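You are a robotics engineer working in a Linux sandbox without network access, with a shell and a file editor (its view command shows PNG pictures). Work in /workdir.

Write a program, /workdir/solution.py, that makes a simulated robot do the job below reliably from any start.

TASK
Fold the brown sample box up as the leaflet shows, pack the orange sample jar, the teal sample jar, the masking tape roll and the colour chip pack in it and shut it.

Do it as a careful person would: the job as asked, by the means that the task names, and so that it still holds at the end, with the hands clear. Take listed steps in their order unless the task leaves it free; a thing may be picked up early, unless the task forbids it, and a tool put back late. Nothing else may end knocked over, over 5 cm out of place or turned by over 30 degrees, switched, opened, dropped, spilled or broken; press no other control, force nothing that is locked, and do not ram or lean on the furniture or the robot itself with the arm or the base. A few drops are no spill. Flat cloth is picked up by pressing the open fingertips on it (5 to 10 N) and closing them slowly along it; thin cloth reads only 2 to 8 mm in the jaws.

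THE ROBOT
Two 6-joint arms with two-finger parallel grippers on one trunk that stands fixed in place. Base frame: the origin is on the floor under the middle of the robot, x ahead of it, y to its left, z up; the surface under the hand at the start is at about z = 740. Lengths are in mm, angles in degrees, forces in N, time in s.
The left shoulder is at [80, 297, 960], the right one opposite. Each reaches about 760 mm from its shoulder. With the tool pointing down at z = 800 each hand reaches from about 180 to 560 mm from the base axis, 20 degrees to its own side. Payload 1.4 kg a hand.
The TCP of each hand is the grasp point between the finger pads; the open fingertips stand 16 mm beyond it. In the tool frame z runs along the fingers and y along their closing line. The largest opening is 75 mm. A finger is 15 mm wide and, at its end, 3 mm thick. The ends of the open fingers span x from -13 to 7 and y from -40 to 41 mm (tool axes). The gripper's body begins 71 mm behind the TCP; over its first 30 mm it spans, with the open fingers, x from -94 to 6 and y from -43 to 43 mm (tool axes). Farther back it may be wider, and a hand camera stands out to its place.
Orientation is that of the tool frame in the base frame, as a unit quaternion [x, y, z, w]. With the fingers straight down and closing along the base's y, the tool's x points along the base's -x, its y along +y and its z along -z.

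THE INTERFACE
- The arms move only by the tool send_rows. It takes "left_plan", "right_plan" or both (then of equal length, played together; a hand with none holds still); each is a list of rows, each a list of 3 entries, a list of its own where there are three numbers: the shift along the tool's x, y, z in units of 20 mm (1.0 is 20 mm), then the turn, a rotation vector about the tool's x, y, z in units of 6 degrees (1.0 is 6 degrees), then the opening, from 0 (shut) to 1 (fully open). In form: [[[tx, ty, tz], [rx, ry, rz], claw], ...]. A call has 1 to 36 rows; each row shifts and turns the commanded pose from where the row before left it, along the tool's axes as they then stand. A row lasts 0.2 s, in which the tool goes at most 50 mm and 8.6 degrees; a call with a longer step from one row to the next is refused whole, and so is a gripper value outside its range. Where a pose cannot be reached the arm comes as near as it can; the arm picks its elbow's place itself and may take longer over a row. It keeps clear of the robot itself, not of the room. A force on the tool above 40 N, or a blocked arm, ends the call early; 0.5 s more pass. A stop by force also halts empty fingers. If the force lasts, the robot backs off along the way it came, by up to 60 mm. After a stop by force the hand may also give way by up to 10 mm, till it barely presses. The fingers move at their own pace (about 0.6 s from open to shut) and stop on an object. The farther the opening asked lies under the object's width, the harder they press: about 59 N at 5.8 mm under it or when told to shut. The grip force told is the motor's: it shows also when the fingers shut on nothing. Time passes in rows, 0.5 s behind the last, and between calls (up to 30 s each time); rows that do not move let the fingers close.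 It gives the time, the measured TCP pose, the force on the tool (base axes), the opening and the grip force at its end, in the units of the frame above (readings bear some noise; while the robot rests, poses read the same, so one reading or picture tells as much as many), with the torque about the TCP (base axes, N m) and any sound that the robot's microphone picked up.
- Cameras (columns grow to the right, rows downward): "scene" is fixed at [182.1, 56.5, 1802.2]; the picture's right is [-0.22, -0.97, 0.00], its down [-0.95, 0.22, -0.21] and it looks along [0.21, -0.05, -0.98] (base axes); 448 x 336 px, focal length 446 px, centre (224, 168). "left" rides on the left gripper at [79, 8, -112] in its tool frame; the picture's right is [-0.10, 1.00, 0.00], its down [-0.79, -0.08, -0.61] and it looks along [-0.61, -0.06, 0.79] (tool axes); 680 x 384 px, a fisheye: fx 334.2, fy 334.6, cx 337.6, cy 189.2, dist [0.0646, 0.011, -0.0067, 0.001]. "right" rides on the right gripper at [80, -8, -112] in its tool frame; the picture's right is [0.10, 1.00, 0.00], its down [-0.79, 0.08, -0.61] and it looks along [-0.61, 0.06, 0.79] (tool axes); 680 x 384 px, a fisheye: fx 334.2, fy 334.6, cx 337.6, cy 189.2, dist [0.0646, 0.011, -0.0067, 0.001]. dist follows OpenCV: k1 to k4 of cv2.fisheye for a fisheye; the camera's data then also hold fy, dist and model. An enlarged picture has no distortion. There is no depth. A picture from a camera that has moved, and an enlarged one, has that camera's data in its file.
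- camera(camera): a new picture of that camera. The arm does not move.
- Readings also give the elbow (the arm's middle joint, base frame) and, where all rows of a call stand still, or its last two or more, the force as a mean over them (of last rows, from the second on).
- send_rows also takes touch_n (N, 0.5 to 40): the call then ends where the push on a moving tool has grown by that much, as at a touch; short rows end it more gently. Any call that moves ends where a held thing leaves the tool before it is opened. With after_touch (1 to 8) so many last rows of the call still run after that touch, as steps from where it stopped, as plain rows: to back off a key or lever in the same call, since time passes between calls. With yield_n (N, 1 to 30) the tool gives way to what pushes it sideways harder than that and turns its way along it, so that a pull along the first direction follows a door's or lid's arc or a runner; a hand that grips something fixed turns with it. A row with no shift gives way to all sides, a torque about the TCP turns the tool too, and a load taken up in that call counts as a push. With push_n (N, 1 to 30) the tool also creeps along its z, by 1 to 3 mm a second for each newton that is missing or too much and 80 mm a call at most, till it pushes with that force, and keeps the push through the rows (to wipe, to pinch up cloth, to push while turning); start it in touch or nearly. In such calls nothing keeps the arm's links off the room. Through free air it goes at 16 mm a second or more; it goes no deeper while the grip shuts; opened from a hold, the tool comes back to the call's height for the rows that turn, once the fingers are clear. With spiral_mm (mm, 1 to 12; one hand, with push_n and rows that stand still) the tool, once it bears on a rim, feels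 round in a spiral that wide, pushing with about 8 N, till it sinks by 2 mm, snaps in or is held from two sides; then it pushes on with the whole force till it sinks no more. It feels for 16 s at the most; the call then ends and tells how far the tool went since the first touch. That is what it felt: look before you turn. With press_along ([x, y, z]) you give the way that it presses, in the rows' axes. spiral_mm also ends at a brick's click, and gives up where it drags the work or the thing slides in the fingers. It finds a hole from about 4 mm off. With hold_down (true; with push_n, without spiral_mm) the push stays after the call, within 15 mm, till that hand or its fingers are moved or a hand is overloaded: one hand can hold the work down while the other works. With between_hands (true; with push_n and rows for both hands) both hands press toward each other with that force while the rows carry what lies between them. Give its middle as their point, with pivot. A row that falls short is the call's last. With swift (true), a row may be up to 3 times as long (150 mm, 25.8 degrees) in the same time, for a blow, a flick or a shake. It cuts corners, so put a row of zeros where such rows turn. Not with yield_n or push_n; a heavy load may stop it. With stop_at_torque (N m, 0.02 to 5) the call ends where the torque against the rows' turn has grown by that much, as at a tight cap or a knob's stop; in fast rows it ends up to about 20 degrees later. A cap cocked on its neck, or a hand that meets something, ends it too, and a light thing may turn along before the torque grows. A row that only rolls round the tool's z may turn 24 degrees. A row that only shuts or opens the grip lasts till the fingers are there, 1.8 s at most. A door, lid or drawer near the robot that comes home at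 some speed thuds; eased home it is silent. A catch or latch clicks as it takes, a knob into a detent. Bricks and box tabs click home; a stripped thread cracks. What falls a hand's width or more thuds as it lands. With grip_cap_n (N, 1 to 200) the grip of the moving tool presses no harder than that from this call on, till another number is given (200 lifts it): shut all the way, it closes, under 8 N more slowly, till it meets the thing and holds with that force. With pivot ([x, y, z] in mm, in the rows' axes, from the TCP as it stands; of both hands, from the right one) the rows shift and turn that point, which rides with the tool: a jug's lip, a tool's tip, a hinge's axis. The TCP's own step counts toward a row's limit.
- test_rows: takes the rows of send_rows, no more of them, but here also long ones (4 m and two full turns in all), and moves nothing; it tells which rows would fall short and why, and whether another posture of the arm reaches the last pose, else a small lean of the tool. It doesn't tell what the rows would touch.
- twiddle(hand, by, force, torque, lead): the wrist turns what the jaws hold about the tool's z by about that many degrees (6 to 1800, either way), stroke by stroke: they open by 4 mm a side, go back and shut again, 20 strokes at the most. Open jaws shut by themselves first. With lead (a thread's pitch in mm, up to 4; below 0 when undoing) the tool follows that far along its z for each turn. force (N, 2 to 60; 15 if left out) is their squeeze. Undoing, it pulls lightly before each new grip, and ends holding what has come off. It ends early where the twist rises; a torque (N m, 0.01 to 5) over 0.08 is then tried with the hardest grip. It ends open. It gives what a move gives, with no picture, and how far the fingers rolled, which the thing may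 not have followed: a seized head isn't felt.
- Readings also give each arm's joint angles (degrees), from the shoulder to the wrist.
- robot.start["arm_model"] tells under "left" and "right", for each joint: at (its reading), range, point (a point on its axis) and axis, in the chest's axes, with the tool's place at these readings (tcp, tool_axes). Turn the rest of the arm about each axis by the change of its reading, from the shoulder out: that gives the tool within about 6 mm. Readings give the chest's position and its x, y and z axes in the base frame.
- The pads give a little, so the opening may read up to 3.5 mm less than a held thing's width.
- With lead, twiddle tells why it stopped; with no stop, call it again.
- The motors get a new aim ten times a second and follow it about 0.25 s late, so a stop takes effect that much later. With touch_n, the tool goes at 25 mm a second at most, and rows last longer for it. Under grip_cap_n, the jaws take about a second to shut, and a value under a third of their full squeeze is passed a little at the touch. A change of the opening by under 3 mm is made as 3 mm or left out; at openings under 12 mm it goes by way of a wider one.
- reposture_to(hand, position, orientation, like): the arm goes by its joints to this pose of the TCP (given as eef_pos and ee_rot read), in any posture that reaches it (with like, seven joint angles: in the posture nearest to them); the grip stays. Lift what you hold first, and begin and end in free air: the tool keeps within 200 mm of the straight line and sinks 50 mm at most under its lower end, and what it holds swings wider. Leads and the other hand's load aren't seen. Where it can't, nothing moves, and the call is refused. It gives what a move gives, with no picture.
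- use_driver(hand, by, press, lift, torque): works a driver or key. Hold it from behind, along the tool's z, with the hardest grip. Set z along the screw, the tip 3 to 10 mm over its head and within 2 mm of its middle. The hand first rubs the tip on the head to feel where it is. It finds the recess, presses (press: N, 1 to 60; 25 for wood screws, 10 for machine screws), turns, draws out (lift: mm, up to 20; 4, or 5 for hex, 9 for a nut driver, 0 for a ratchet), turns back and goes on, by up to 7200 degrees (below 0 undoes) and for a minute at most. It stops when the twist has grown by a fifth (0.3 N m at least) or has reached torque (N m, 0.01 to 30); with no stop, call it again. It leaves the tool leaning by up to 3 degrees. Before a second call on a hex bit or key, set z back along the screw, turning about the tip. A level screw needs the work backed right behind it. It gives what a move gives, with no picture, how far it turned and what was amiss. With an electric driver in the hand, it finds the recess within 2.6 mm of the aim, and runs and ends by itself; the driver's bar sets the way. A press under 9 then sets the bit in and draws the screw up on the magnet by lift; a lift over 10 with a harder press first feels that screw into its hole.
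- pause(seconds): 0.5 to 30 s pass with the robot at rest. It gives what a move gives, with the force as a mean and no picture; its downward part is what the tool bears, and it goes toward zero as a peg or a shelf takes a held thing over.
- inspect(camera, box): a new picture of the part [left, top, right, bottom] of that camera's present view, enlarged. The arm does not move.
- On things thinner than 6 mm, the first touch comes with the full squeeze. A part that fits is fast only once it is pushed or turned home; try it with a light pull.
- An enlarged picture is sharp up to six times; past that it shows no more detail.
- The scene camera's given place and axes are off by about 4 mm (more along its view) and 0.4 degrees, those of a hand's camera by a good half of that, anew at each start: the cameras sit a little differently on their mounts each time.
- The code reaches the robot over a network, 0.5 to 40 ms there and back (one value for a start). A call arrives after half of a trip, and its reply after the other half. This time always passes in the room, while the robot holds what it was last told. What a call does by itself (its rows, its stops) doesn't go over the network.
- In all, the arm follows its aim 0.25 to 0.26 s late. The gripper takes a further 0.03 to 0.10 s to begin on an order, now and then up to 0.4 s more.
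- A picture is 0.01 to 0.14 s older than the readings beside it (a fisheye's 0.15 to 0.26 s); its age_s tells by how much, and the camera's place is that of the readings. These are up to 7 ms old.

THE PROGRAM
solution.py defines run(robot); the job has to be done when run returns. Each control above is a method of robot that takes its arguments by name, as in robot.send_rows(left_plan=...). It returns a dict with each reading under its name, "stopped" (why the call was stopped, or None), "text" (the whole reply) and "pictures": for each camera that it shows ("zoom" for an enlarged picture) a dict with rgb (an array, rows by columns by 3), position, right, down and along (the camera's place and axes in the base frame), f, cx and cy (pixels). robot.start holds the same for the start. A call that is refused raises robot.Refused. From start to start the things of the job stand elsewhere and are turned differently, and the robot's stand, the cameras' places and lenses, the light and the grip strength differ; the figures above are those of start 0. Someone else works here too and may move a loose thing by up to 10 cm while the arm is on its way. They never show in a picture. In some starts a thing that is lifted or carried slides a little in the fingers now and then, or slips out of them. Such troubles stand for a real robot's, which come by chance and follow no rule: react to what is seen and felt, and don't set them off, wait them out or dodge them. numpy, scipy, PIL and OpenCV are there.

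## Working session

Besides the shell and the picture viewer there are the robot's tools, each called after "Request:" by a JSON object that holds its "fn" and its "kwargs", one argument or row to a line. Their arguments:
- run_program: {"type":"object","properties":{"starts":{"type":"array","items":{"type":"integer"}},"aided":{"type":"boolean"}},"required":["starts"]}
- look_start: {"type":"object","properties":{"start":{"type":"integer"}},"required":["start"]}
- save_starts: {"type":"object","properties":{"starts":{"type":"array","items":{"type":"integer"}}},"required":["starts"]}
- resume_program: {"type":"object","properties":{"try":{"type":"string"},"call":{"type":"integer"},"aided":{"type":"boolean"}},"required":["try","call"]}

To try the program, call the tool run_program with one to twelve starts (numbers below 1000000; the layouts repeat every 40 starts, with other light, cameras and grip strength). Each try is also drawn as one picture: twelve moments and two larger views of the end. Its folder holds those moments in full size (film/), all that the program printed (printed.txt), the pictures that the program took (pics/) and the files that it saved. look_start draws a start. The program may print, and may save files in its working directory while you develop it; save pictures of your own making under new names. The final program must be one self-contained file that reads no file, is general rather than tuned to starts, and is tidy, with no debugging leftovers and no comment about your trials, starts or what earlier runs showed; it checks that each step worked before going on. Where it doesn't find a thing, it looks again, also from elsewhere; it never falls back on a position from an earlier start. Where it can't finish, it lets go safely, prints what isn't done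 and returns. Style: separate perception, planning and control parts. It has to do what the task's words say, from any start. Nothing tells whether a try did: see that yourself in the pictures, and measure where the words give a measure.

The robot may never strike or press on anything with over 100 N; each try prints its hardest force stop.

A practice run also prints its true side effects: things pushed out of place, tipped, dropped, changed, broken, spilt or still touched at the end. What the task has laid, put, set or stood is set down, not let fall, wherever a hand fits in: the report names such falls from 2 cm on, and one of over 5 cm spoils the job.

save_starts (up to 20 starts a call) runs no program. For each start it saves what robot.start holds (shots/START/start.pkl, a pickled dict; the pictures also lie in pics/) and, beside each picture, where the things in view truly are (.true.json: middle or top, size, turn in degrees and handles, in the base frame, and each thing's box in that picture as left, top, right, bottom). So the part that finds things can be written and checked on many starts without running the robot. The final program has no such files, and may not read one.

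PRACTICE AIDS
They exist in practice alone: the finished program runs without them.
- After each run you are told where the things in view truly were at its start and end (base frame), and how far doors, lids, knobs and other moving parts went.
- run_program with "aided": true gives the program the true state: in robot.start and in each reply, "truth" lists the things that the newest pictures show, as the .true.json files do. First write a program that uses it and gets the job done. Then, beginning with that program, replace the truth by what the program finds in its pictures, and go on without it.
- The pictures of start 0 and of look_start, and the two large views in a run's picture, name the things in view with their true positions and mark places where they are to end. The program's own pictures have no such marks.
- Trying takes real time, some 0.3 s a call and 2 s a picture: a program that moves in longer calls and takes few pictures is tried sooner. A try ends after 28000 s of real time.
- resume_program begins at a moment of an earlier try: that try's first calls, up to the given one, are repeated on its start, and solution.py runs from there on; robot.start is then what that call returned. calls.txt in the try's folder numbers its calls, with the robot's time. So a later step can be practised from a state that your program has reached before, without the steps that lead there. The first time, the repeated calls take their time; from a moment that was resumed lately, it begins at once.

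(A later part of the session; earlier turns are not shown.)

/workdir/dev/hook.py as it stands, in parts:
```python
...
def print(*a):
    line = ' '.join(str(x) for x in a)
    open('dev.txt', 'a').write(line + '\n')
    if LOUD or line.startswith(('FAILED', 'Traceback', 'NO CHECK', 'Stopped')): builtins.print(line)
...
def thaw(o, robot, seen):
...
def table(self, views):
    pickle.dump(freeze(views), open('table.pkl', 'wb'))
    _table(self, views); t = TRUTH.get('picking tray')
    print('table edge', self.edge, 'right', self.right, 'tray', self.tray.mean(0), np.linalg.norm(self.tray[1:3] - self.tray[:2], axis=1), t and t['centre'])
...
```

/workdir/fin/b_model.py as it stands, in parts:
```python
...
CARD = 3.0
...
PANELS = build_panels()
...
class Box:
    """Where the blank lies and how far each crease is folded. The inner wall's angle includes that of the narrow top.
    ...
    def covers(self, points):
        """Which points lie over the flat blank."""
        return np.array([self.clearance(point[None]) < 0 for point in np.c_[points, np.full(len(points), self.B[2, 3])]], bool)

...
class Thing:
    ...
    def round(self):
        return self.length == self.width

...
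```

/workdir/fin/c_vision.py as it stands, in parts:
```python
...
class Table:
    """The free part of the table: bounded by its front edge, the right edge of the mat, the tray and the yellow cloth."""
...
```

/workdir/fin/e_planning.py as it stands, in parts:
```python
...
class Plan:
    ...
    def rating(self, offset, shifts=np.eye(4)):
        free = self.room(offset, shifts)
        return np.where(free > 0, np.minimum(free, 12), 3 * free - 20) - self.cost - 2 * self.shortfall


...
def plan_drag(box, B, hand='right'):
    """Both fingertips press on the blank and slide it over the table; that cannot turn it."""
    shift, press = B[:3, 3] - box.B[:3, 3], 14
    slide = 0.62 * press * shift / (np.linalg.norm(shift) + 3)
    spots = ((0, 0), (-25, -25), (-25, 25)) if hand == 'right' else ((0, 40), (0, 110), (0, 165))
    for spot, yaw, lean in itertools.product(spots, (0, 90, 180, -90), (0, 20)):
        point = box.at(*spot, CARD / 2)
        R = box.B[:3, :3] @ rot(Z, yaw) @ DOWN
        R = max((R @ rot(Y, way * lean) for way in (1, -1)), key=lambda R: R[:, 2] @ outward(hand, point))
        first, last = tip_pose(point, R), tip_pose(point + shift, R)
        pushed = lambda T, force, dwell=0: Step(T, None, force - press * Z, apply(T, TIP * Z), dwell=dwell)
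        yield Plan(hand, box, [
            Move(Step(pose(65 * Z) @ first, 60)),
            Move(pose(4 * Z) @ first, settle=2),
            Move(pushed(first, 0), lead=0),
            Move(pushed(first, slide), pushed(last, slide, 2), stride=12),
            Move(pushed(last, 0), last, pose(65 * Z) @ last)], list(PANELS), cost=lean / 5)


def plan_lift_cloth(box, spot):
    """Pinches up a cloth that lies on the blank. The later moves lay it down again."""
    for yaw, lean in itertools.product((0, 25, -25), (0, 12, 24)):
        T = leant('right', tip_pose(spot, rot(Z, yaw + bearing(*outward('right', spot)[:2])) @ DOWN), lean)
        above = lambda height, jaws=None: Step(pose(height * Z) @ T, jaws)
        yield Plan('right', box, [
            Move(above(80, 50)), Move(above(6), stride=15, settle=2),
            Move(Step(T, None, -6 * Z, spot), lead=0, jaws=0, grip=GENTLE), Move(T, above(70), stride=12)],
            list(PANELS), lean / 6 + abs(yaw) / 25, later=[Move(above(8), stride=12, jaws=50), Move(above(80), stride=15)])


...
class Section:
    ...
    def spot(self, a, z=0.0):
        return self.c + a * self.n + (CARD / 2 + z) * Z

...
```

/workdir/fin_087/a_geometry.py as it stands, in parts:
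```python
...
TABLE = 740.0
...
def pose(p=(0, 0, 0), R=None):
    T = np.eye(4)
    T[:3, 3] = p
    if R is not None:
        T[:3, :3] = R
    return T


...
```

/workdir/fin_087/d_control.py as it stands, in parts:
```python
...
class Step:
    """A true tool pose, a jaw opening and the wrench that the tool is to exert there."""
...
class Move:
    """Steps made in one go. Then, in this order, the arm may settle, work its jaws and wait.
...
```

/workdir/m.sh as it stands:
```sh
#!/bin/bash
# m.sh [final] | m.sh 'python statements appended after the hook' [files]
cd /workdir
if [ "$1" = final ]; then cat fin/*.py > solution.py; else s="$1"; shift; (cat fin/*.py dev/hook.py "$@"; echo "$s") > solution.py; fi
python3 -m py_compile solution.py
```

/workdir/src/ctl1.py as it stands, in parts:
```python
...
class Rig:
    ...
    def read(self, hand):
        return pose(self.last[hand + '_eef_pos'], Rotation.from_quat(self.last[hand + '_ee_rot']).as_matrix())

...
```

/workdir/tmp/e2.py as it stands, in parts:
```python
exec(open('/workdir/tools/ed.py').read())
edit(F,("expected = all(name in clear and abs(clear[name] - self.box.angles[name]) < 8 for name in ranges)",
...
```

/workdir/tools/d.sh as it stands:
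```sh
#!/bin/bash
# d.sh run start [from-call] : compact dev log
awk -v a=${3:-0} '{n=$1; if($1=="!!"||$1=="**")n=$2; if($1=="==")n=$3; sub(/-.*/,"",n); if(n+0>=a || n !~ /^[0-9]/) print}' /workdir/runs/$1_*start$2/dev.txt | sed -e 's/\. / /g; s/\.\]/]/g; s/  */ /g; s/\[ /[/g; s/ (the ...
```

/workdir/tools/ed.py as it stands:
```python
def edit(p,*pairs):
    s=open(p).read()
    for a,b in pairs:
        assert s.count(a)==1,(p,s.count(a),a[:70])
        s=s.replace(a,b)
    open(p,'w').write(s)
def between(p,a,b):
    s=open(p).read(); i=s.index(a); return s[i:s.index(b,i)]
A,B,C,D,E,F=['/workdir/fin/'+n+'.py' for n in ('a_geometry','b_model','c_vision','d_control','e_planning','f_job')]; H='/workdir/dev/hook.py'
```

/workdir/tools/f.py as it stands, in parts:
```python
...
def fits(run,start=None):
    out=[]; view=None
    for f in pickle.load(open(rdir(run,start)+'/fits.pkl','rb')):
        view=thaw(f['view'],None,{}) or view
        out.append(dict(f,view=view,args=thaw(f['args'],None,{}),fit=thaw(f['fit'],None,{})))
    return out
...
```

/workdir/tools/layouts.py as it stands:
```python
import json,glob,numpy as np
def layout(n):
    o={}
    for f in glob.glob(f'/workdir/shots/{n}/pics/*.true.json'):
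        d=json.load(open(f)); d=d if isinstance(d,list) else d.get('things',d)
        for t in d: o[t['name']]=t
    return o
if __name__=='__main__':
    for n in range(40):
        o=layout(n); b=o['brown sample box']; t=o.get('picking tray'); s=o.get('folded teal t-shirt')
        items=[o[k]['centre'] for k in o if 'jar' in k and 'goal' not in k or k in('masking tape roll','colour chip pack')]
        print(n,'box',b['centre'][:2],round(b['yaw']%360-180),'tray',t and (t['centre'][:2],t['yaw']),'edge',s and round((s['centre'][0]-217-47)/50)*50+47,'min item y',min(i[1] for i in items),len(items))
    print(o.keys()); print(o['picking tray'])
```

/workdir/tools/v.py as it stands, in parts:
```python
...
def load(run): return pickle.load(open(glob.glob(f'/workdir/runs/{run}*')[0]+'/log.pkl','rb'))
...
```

Request:
{"fn": "run_program", "kwargs": {
  "starts": [40,77,57],
  "aided": true
}}

```text
start 40: the program ran to its end; ended at 273 s after 128 calls; force stops 0; side effects: none; picture: runs/088_start40/film.png
truly, at the start (base frame, mm): brown sample box middle [478.0, -85.0, 741.0], turned -155.0 degrees; orange sample jar middle [434.0, 301.0, 759.0], turned -90.0 degrees; brown sample box inside top [479.0, -87.0, 743.0], turned -155.0 degrees; teal sample jar middle [434.0, 225.0, 759.0], turned -90.0 degrees; masking tape roll middle [524.0, 299.0, 753.0], turned -180.0 degrees; colour chip pack middle [524.0, 223.0, 753.0], turned -90.0 degrees; brown sample box right front ear middle [324.0, -32.0, 741.0], turned to 0.0 degrees (shut 90.0, open 0.0); brown sample box right side middle [371.0, -135.0, 741.0], turned to -0.0 degrees (shut 90.0, open 0.0); picking tray middle [482.0, 263.0, 747.0], turned -90.0 degrees; brown sample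 box front wall middle [431.0, 18.0, 741.0], turned to 0.0 degrees (shut 90.0, open 0.0); brown sample box wall top middle [418.0, 45.0, 741.0], turned to 0.0 degrees (shut 90.0, open 0.0); brown sample box inner wall middle [406.0, 72.0, 741.0], turned to 0.0 degrees (shut 90.0, open 0.0); folded teal t-shirt middle [414.0, 478.0, 792.0], turned -90.0 degrees; folded teal t-shirt middle [427.0, 477.0, 771.0], turned -89.0 degrees; brown sample box right back ear middle [418.0, -237.0, 741.0], turned to -0.0 degrees (shut 90.0, open 0.0); folded teal t-shirt middle [418.0, 480.0, 750.0], turned -91.0 degrees
truly, at the end (base frame, mm): brown sample box middle [333.0, -77.0, 742.0], turned -147.0 degrees; orange sample jar middle [434.0, 301.0, 759.0], turned -90.0 degrees; brown sample box inside top [334.0, -78.0, 743.0], turned -147.0 degrees; teal sample jar middle [434.0, 225.0, 759.0], turned -90.0 degrees; masking tape roll middle [524.0, 299.0, 753.0], turned -180.0 degrees; colour chip pack middle [524.0, 223.0, 753.0], turned -90.0 degrees; brown sample box right back ear middle [296.0, -236.0, 742.0], turned to 0.0 degrees (shut 90.0, open 0.0); brown sample box back wall middle [395.0, -172.0, 742.0], turned to 0.0 degrees (shut 90.0, open 0.0); brown sample box right side middle [234.0, -141.0, 742.0], turned to 0.0 degrees (shut 90.0, open 0.0); brown sample box right lid wing middle [366.0, -324.0, 742.0], turned to 0.0 degrees (shut 90.0, open 0.0); brown sample box lid middle [454.0, -262.0, 742.0], turned to -0.0 degrees (shut 90.0, open 0.0); brown sample box right front ear middle [173.0, -47.0, 742.0], turned to 0.0 degrees (shut 90.0, open 0.0); brown sample box left back ear middle [494.0, -107.0, 742.0], turned to 0.0 degrees (shut 90.0, open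 0.0); brown sample box front wall middle [271.0, 18.0, 742.0], turned to 0.0 degrees (shut 90.0, open 0.0); brown sample box left side middle [432.0, -13.0, 742.0], turned to 0.0 degrees (shut 90.0, open 0.0); folded teal t-shirt middle [414.0, 478.0, 792.0], turned -90.0 degrees
truly, parts that move: brown sample box right front ear turns from 90 (shut) to 0 (open) degrees: 0 at the start, 0 to 0 on the way, 0 at the end; brown sample box right side turns from 90 (shut) to 0 (open) degrees: -0 at the start, -0 to -0 on the way, 0 at the end; brown sample box front wall turns from 90 (shut) to 0 (open) degrees: 0 at the start, 0 to 0 on the way, 0 at the end; brown sample box wall top turns from 90 (shut) to 0 (open) degrees: 0 at the start, 0 to 0.2 on the way, 0.2 at the end; brown sample box inner wall turns from 90 (shut) to 0 (open) degrees: 0 at the start, 0 to 0 on the way, -0 at the end; brown sample box right back ear turns from 90 (shut) to 0 (open) degrees: -0 at the start, -0 to -0 on the way, 0 at the end; brown sample box back wall turns from 90 (shut) to 0 (open) degrees: -0 at the start, -0 to 0.2 on the way, 0 at the end; brown sample box right lid wing turns from 90 (shut) to 0 (open) degrees: 0 at the start, 0 to 0 on the way, 0 at the end

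start 77: the program ran to its end; ended at 234 s after 109 calls; force stops 0; side effects: none; picture: runs/088_start77/film.png
truly, at the start (base frame, mm): brown sample box middle [344.0, -171.0, 741.0], turned -146.0 degrees; orange sample jar middle [354.0, 176.0, 759.0], turned -86.0 degrees; brown sample box inside top [345.0, -173.0, 743.0], turned -146.0 degrees; teal sample jar middle [359.0, 101.0, 759.0], turned -86.0 degrees; masking tape roll middle [444.0, 181.0, 753.0], turned -176.0 degrees; colour chip pack middle [449.0, 105.0, 753.0], turned -86.0 degrees; folded teal t-shirt middle [364.0, 378.0, 792.0], turned -90.0 degrees; folded teal t-shirt middle [377.0, 377.0, 771.0], turned -89.0 degrees; folded teal t-shirt middle [368.0, 380.0, 750.0], turned -91.0 degrees; brown sample box front wall middle [281.0, -77.0, 741.0], turned to -0.0 degrees (shut 90.0, open 0.0); brown sample box wall top middle [264.0, -52.0, 741.0], turned to 0.0 degrees (shut 90.0, open 0.0); brown sample box inner wall middle [248.0, -28.0, 741.0], turned to 0.0 degrees (shut 90.0, open 0.0); brown sample box right front ear middle [183.0, -143.0, 741.0], turned to -0.0 degrees (shut 90.0, open 0.0); brown sample box right side middle [246.0, -237.0, 741.0], turned to -0.0 degrees (shut 90.0, open 0.0); brown sample box left front ear middle [379.0, -12.0, 742.0], turned to -0.0 degrees (shut 90.0, open 0.0); brown sample box left side middle [442.0, -105.0, 742.0], turned to 0.0 degrees (shut 90.0, open 0.0)
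truly, at the end (base frame, mm): brown sample box middle [295.0, -193.0, 742.0], turned -145.0 degrees; orange sample jar middle [354.0, 176.0, 759.0], turned -86.0 degrees; brown sample box inside top [296.0, -195.0, 743.0], turned -145.0 degrees; teal sample jar middle [359.0, 101.0, 759.0], turned -86.0 degrees; masking tape roll middle [444.0, 181.0, 753.0], turned -176.0 degrees; colour chip pack middle [449.0, 105.0, 753.0], turned -86.0 degrees; brown sample box right back ear middle [264.0, -353.0, 742.0], turned to 0.0 degrees (shut 90.0, open 0.0); brown sample box back wall middle [360.0, -286.0, 741.0], turned to -0.0 degrees (shut 90.0, open 0.0); brown sample box right lid wing middle [337.0, -439.0, 742.0], turned to 0.0 degrees (shut 90.0, open 0.0); brown sample box lid middle [423.0, -374.0, 741.0], turned to 0.0 degrees (shut 90.0, open 0.0); brown sample box right side middle [198.0, -262.0, 742.0], turned to 0.0 degrees (shut 90.0, open 0.0); brown sample box left back ear middle [456.0, -217.0, 742.0], turned to 0.0 degrees (shut 90.0, open 0.0); brown sample box lid flap middle [483.0, -458.0, 742.0], turned to 0.0 degrees (shut 90.0, open 0.0); brown sample box left lid wing middle [513.0, -314.0, 742.0], turned to 0.0 degrees (shut 90.0, open 0.0); folded teal t-shirt middle [364.0, 378.0, 792.0], turned -90.0 degrees; brown sample box right front ear middle [133.0, -170.0, 742.0], turned to 0.0 degrees (shut 90.0, open 0.0)
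truly, parts that move: brown sample box front wall turns from 90 (shut) to 0 (open) degrees: -0 at the start, -0 to -0 on the way, 0 at the end; brown sample box wall top turns from 90 (shut) to 0 (open) degrees: 0 at the start, 0 to 0 on the way, 0 at the end; brown sample box inner wall turns from 90 (shut) to 0 (open) degrees: 0 at the start, 0 to 0 on the way, 0 at the end; brown sample box right front ear turns from 90 (shut) to 0 (open) degrees: -0 at the start, -0 to -0 on the way, 0 at the end; brown sample box right side turns from 90 (shut) to 0 (open) degrees: -0 at the start, -0 to -0 on the way, 0 at the end; brown sample box left front ear turns from 90 (shut) to 0 (open) degrees: -0 at the start, -0 to -0 on the way, 0 at the end; brown sample box left side turns from 90 (shut) to 0 (open) degrees: 0 at the start, 0 to 0 on the way, 0 at the end; brown sample box right back ear turns from 90 (shut) to 0 (open) degrees: 0 at the start, 0 to 0 on the way, 0 at the end

start 57: the program ran to its end; ended at 275 s after 121 calls; force stops 0; side effects: none; picture: runs/088_start57/film.png
truly, at the start (base frame, mm): brown sample box middle [404.0, -114.0, 741.0], turned -171.0 degrees; orange sample jar middle [305.0, 228.0, 759.0], turned -87.0 degrees; brown sample box inside top [404.0, -115.0, 743.0], turned -171.0 degrees; teal sample jar middle [309.0, 152.0, 759.0], turned -87.0 degrees; masking tape roll middle [395.0, 231.0, 753.0], turned -177.0 degrees; colour chip pack middle [399.0, 155.0, 753.0], turned -87.0 degrees; brown sample box right front ear middle [270.0, -21.0, 741.0], turned to -0.0 degrees (shut 90.0, open 0.0); brown sample box right side middle [287.0, -132.0, 741.0], turned to -0.0 degrees (shut 90.0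, open 0.0); picking tray middle [355.0, 193.0, 747.0], turned -87.0 degrees; brown sample box front wall middle [386.0, -2.0, 741.0], turned to -0.0 degrees (shut 90.0, open 0.0); brown sample box wall top middle [382.0, 28.0, 741.0], turned to 0.0 degrees (shut 90.0, open 0.0); brown sample box inner wall middle [377.0, 57.0, 741.0], turned to 0.0 degrees (shut 90.0, open 0.0); brown sample box right back ear middle [305.0, -243.0, 741.0], turned to 0.0 degrees (shut 90.0, open 0.0); brown sample box back wall middle [422.0, -226.0, 741.0], turned to -0.0 degrees (shut 90.0, open 0.0); brown sample box left front ear middle [503.0, 16.0, 741.0], turned to -0.0 degrees (shut 90.0, open 0.0); brown sample box left side middle [521.0, -95.0, 741.0], turned to -0.0 degrees (shut 90.0, open 0.0)
truly, at the end (base frame, mm): brown sample box middle [338.0, -141.0, 742.0], turned -167.0 degrees; orange sample jar middle [305.0, 228.0, 759.0], turned -87.0 degrees; brown sample box inside top [338.0, -143.0, 743.0], turned -167.0 degrees; teal sample jar middle [309.0, 152.0, 759.0], turned -87.0 degrees; masking tape roll middle [395.0, 231.0, 753.0], turned -177.0 degrees; colour chip pack middle [399.0, 155.0, 753.0], turned -87.0 degrees; brown sample box back wall middle [363.0, -251.0, 742.0], turned to 0.0 degrees (shut 90.0, open 0.0); brown sample box right back ear middle [248.0, -277.0, 742.0], turned to 0.0 degrees (shut 90.0, open 0.0); brown sample box right side middle [223.0, -167.0, 742.0], turned to 0.0 degrees (shut 90.0, open 0.0); brown sample box lid middle [387.0, -357.0, 741.0], turned to -0.0 degrees (shut 90.0, open 0.0); brown sample box right lid wing middle [283.0, -384.0, 742.0], turned to 0.0 degrees (shut 90.0, open 0.0); brown sample box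 left back ear middle [478.0, -224.0, 742.0], turned to 0.0 degrees (shut 90.0, open 0.0); brown sample box left side middle [453.0, -114.0, 742.0], turned to 0.0 degrees (shut 90.0, open 0.0); brown sample box left lid wing middle [493.0, -336.0, 742.0], turned to 0.0 degrees (shut 90.0, open 0.0); folded teal t-shirt middle [364.0, 478.0, 792.0], turned -90.0 degrees; brown sample box front wall middle [312.0, -31.0, 742.0], turned to 0.0 degrees (shut 90.0, open 0.0)
truly, parts that move: brown sample box right front ear turns from 90 (shut) to 0 (open) degrees: -0 at the start, -0 to -0 on the way, 0 at the end; brown sample box right side turns from 90 (shut) to 0 (open) degrees: -0 at the start, -0 to -0 on the way, 0 at the end; brown sample box front wall turns from 90 (shut) to 0 (open) degrees: -0 at the start, -0 to -0 on the way, 0 at the end; brown sample box wall top turns from 90 (shut) to 0 (open) degrees: 0 at the start, 0 to 0.1 on the way, 0.1 at the end; brown sample box inner wall turns from 90 (shut) to 0 (open) degrees: 0 at the start, 0 to 0 on the way, 0 at the end; brown sample box right back ear turns from 90 (shut) to 0 (open) degrees: 0 at the start, 0 to 0 on the way, 0 at the end; brown sample box back wall turns from 90 (shut) to 0 (open) degrees: -0 at the start, -0 to -0 on the way, 0 at the end; brown sample box left front ear turns from 90 (shut) to 0 (open) degrees: -0 at the start, -0 to -0 on the way, 0 at the end
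```

```bash
cd /workdir && for s in 40 77 57; do echo "-- $s"; W=120 tools/d.sh 088 $s | grep -v heldleft | grep -vE "^table|^cpu"; done; python3 - <<'E'
import cv2,numpy as np,glob
rows=[]
for s in (40,77,57):
    fs=sorted(glob.glob(f'/workdir/runs/088_start{s}/film/*.png'))
    rows.append(np.hstack([cv2.resize(cv2.imread(fs[i])[:,60:580],(312,240)) for i in (0,5,6,7,11)]))
cv2.imwrite('/workdir/tmp/s.png',np.vstack(rows))
E
```

```text
-- 40
16 cal right 5 [1.2 -0.6 0.7 -0.7 2.2 4.1 -0.2 -1 -0.9 0 0 0.1] err [1 3.5 -0 ]
34 cal left 5 [0.2 -0.7 1.3 -0.8 2 3 0.4 1 3 -0.3 0.1 -0.1] err [2 2.5 -0 ]
44 did right rating 8 tilt 24 w 11.1
44-54 drag [340 -80 25] left room 13 cost 0 al 0.97/78 [1.8 -0.4 2.3 -0 ] 
61 see 0.93 [365 -72 32] err [-2 4 1] 
64 see+ 0.94 [366 -70 32] err [-1 6 1] 
64-74 drag [330 -70 32] room 23 cost 0 al 0.81/119 [-1.8 -1.3 1.2 -0.2] 
77 see 0.97 [331 -74 33] err [-2 3 0] near -0/0 far -1/0
98 cal right 12 [1.2 -0.4 0.6 -0.5 2.3 4 -0.3 -1.5 -1.1 -0.2 0.1 0.1] err [-1 2.7 0.6]
123 cal left 13 [0.3 -0.4 1.1 -1.1 2.2 3 0.4 1 2.8 -0.3 0.1 -0.1] err [2.1 0.8 0.2]
127 see 0.89 [332 -74 34] err [-1 3 1] 
== CK 128 t 273 next fold_sides real 400
-- 77
15 cal right 5 [0.7 -0 -0.1 1.4 1.3 -1.3 0.3 -0.9 -3.3 -0.1 0.1 0.2] err [-5.4 -1.5 -0.1]
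33 cal left 5 [0.1 -0.9 2.4 -1.3 -1.6 4.4 -2.6 -3.4 -0.5 -0.2 -0 0 ] err [-2.9 -3.2 -0.5]
41 did right rating 10 tilt 12 w 3.2
41-52 drag [300 -190 34] left room 10 cost 4 al 0.79/96 [-3.6 -4.2 1.7 -0.1] 
60 see 0.95 [289 -195 36] err [-6 -2 1] 
63 flat 0.54 miss [-0.2 0.1 2.9] [0.2 0.6 0 ] sd [1.6 0.7 1.1 0.6 0.4 0.3]
63 flatW 0.52 miss [-28.6 -10.1 35.2] [7 1 3] sd [2.8 0.7 2.5 0.9 0.3 0.5]
79 flat 0.54 miss [0 2.9 -1 ] [0.8 -0.8 -0 ] sd [1 0.4 1.5 1 0.8 0.2]
79 flatW 0.54 miss [0 2.9 -1 ] [0.8 -0.8 -0 ] sd [1 0.4 1.5 1 0.8 0.2]
82 cal right 10 [0.6 0.2 -0.3 1.3 1.2 -1.6 0.4 -0.7 -4 -0.1 0 0.2] err [-5.8 -1.8 0.7]
92 flat 0.65 miss [0.9 0.3 4.2] [-0.2 -0.4 -0.8] sd [0.4 0.3 0.7 0.5 0.3 0.1]
98 flat 0.61 miss [-0.7 1 -0.8] [-0.3 0.3 -0.6] sd [0.6 0.7 1.1 0.7 0.5 0.2]
104 cal left 12 [0.1 -0.2 1.6 -1.1 -1.6 4.6 -2.4 -3.7 -0.9 -0.3 -0.1 -0 ] err [-2.9 -5.8 0.1]
108 see 0.67 [290 -194 36] err [-5 -1 1] 
== CK 109 t 234 next fold_sides real 381
-- 57
16 cal right 5 [1.3 -0.7 0.7 -0.2 1.4 -0.4 -1.6 2.8 -1.8 -0 -0 0.1] err [-4.2 3 0.9]
22 flatW 0.46 miss [1.1 -22.1 -4.6] [1.7 -6.5 2.2] sd [1.2 0.6 1.7 0.4 1.3 0.1]
22 flat 0.46 miss [1 -22.1 -4.6] [1.7 -6.5 2.2] sd [1.2 0.6 1.7 0.4 1.3 0.1]
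34 cal left 4 [-1 1.2 -0.3 3 0.3 -4.7 0.6 -1.2 -2.7 0.1 0 -0.3] err [-4.8 3.9 0.9]
42 did right rating 10 tilt 12 w 2.6
42-51 drag [340 -130 10] left room 19 cost 0 al 0.98/87 [-0.5 3.4 -2.2 -0.3] 
58 see 0.84 [349 -131 13] err [-3 2 1] 
58-66 drag [330 -140 13] room 16 cost 0 al 0.72/118 [-1.9 0.9 1.1 -0.1] 
69 see 0.89 [329 -139 14] err [-9 2 1] near -1/0 far -1/0
91 cal right 12 [1.1 -0.3 0.4 -0.2 1.2 -0.6 -1.4 2.7 -2.2 -0.1 -0.1 0.1] err [-5.4 2.5 1 ]
116 cal left 12 [-1.2 1.2 -0.3 3.5 0.1 -4.6 0.5 -1.8 -2.4 -0.1 0.1 -0.2] err [-7.4 5.3 0.8]
120 see 0.95 [333 -139 14] err [-5 2 1] 
== CK 121 t 275 next fold_sides real 438
```

View /workdir/tmp/s.png

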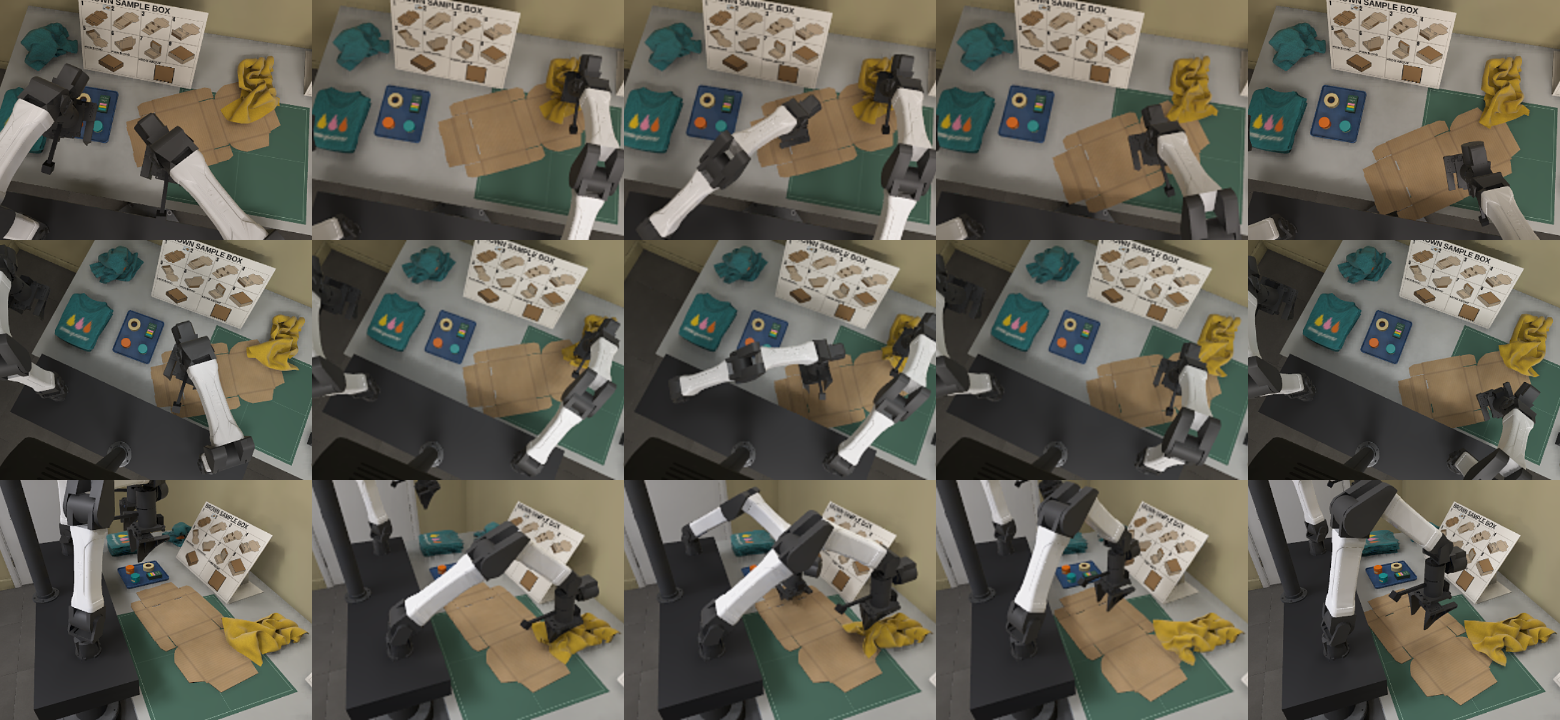

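```bash
cd /workdir && cat > tmp/e.py <<'EOF'
exec(open('tools/ed.py').read())
edit(E,("else ((0, 40), (0, 110), (0, 165))","else ((0, -10), (0, 40), (0, 110), (0, 165))"),
("list(PANELS), cost=lean / 5)","list(PANELS), cost=lean / 5 + max(spot[1] - 25, 0) / 30)"),
('''    """Pinches up a cloth that lies on the blank. The later moves lay it down again."""
''','''    """Pinches up a cloth that lies on the blank. The later moves lay it down again, a little farther from the blank."""
'''),
("        above = lambda height, jaws=None: Step(pose(height * Z) @ T, jaws)","        above = lambda height, aside=0: pose(height * Z + aside * box.B[:3, 0]) @ T"),
("Move(above(80, 50)), Move(above(6)","Move(Step(above(80), 50)), Move(above(6)"),
("later=[Move(above(8), stride=12, jaws=50), Move(above(80), stride=15)])","\n            later=[Move(above(50, 35), above(15, 35), stride=12, jaws=50), Move(above(90, 35), stride=15)])"),
("lean / 6 + abs(yaw) / 25, \n","lean / 6 + abs(yaw) / 25,\n"))
EOF
python3 tmp/e.py && ./m.sh "STOP=None" && python3 - <<'E'
exec(open('/workdir/tools/f.py').read())
for st in (40,77,57):
    views=thaw(pickle.load(open(f'/workdir/runs/088_start{st}/table.pkl','rb')),None,{}); t=Table(views)
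    box=Box([f for f in fits('088','start%d'%st) if f['kind']=='flat'][3]['truth'][0]); o=t.cloth[box.covers(t.cloth)]
    print(st,len(o)*25,[round(float(x.rating(np.zeros(6)))) for x in plan_lift_cloth(box,np.r_[o.mean(0),TABLE+CARD])])
E
cp -r fin fin_089
```

```text
40 19050 [-355, -201, -40, -346, -192, -32, -343, -189, -29]
77 9525 [-150, 6, 8, -142, 8, 7, -137, 9, 7]
57 7050 [-140, 10, 8, -130, 9, 7, -129, 9, 7]
```

```bash
cd /workdir && sed -i 's/itertools.product((0, 25, -25), (0, 12, 24)):/itertools.product((0, 25, -25), (0, 12, 24, 32, 40)):/' fin/e_planning.py && ./m.sh "STOP=None" && python3 - <<'E'
exec(open('/workdir/tools/f.py').read())
for st in (40,):
    views=thaw(pickle.load(open(f'/workdir/runs/088_start{st}/table.pkl','rb')),None,{}); t=Table(views)
    box=Box([f for f in fits('088','start%d'%st) if f['kind']=='flat'][3]['truth'][0]); o=t.cloth[box.covers(t.cloth)]
    print(st,len(o)*25,[round(float(x.rating(np.zeros(6)))) for x in plan_lift_cloth(box,np.r_[o.mean(0),TABLE+CARD])])
E
cp fin/* fin_089/
```

```text
40 19050 [-355, -201, -40, 7, 5, -346, -192, -32, 6, 4, -343, -189, -29, 6, 4]
```

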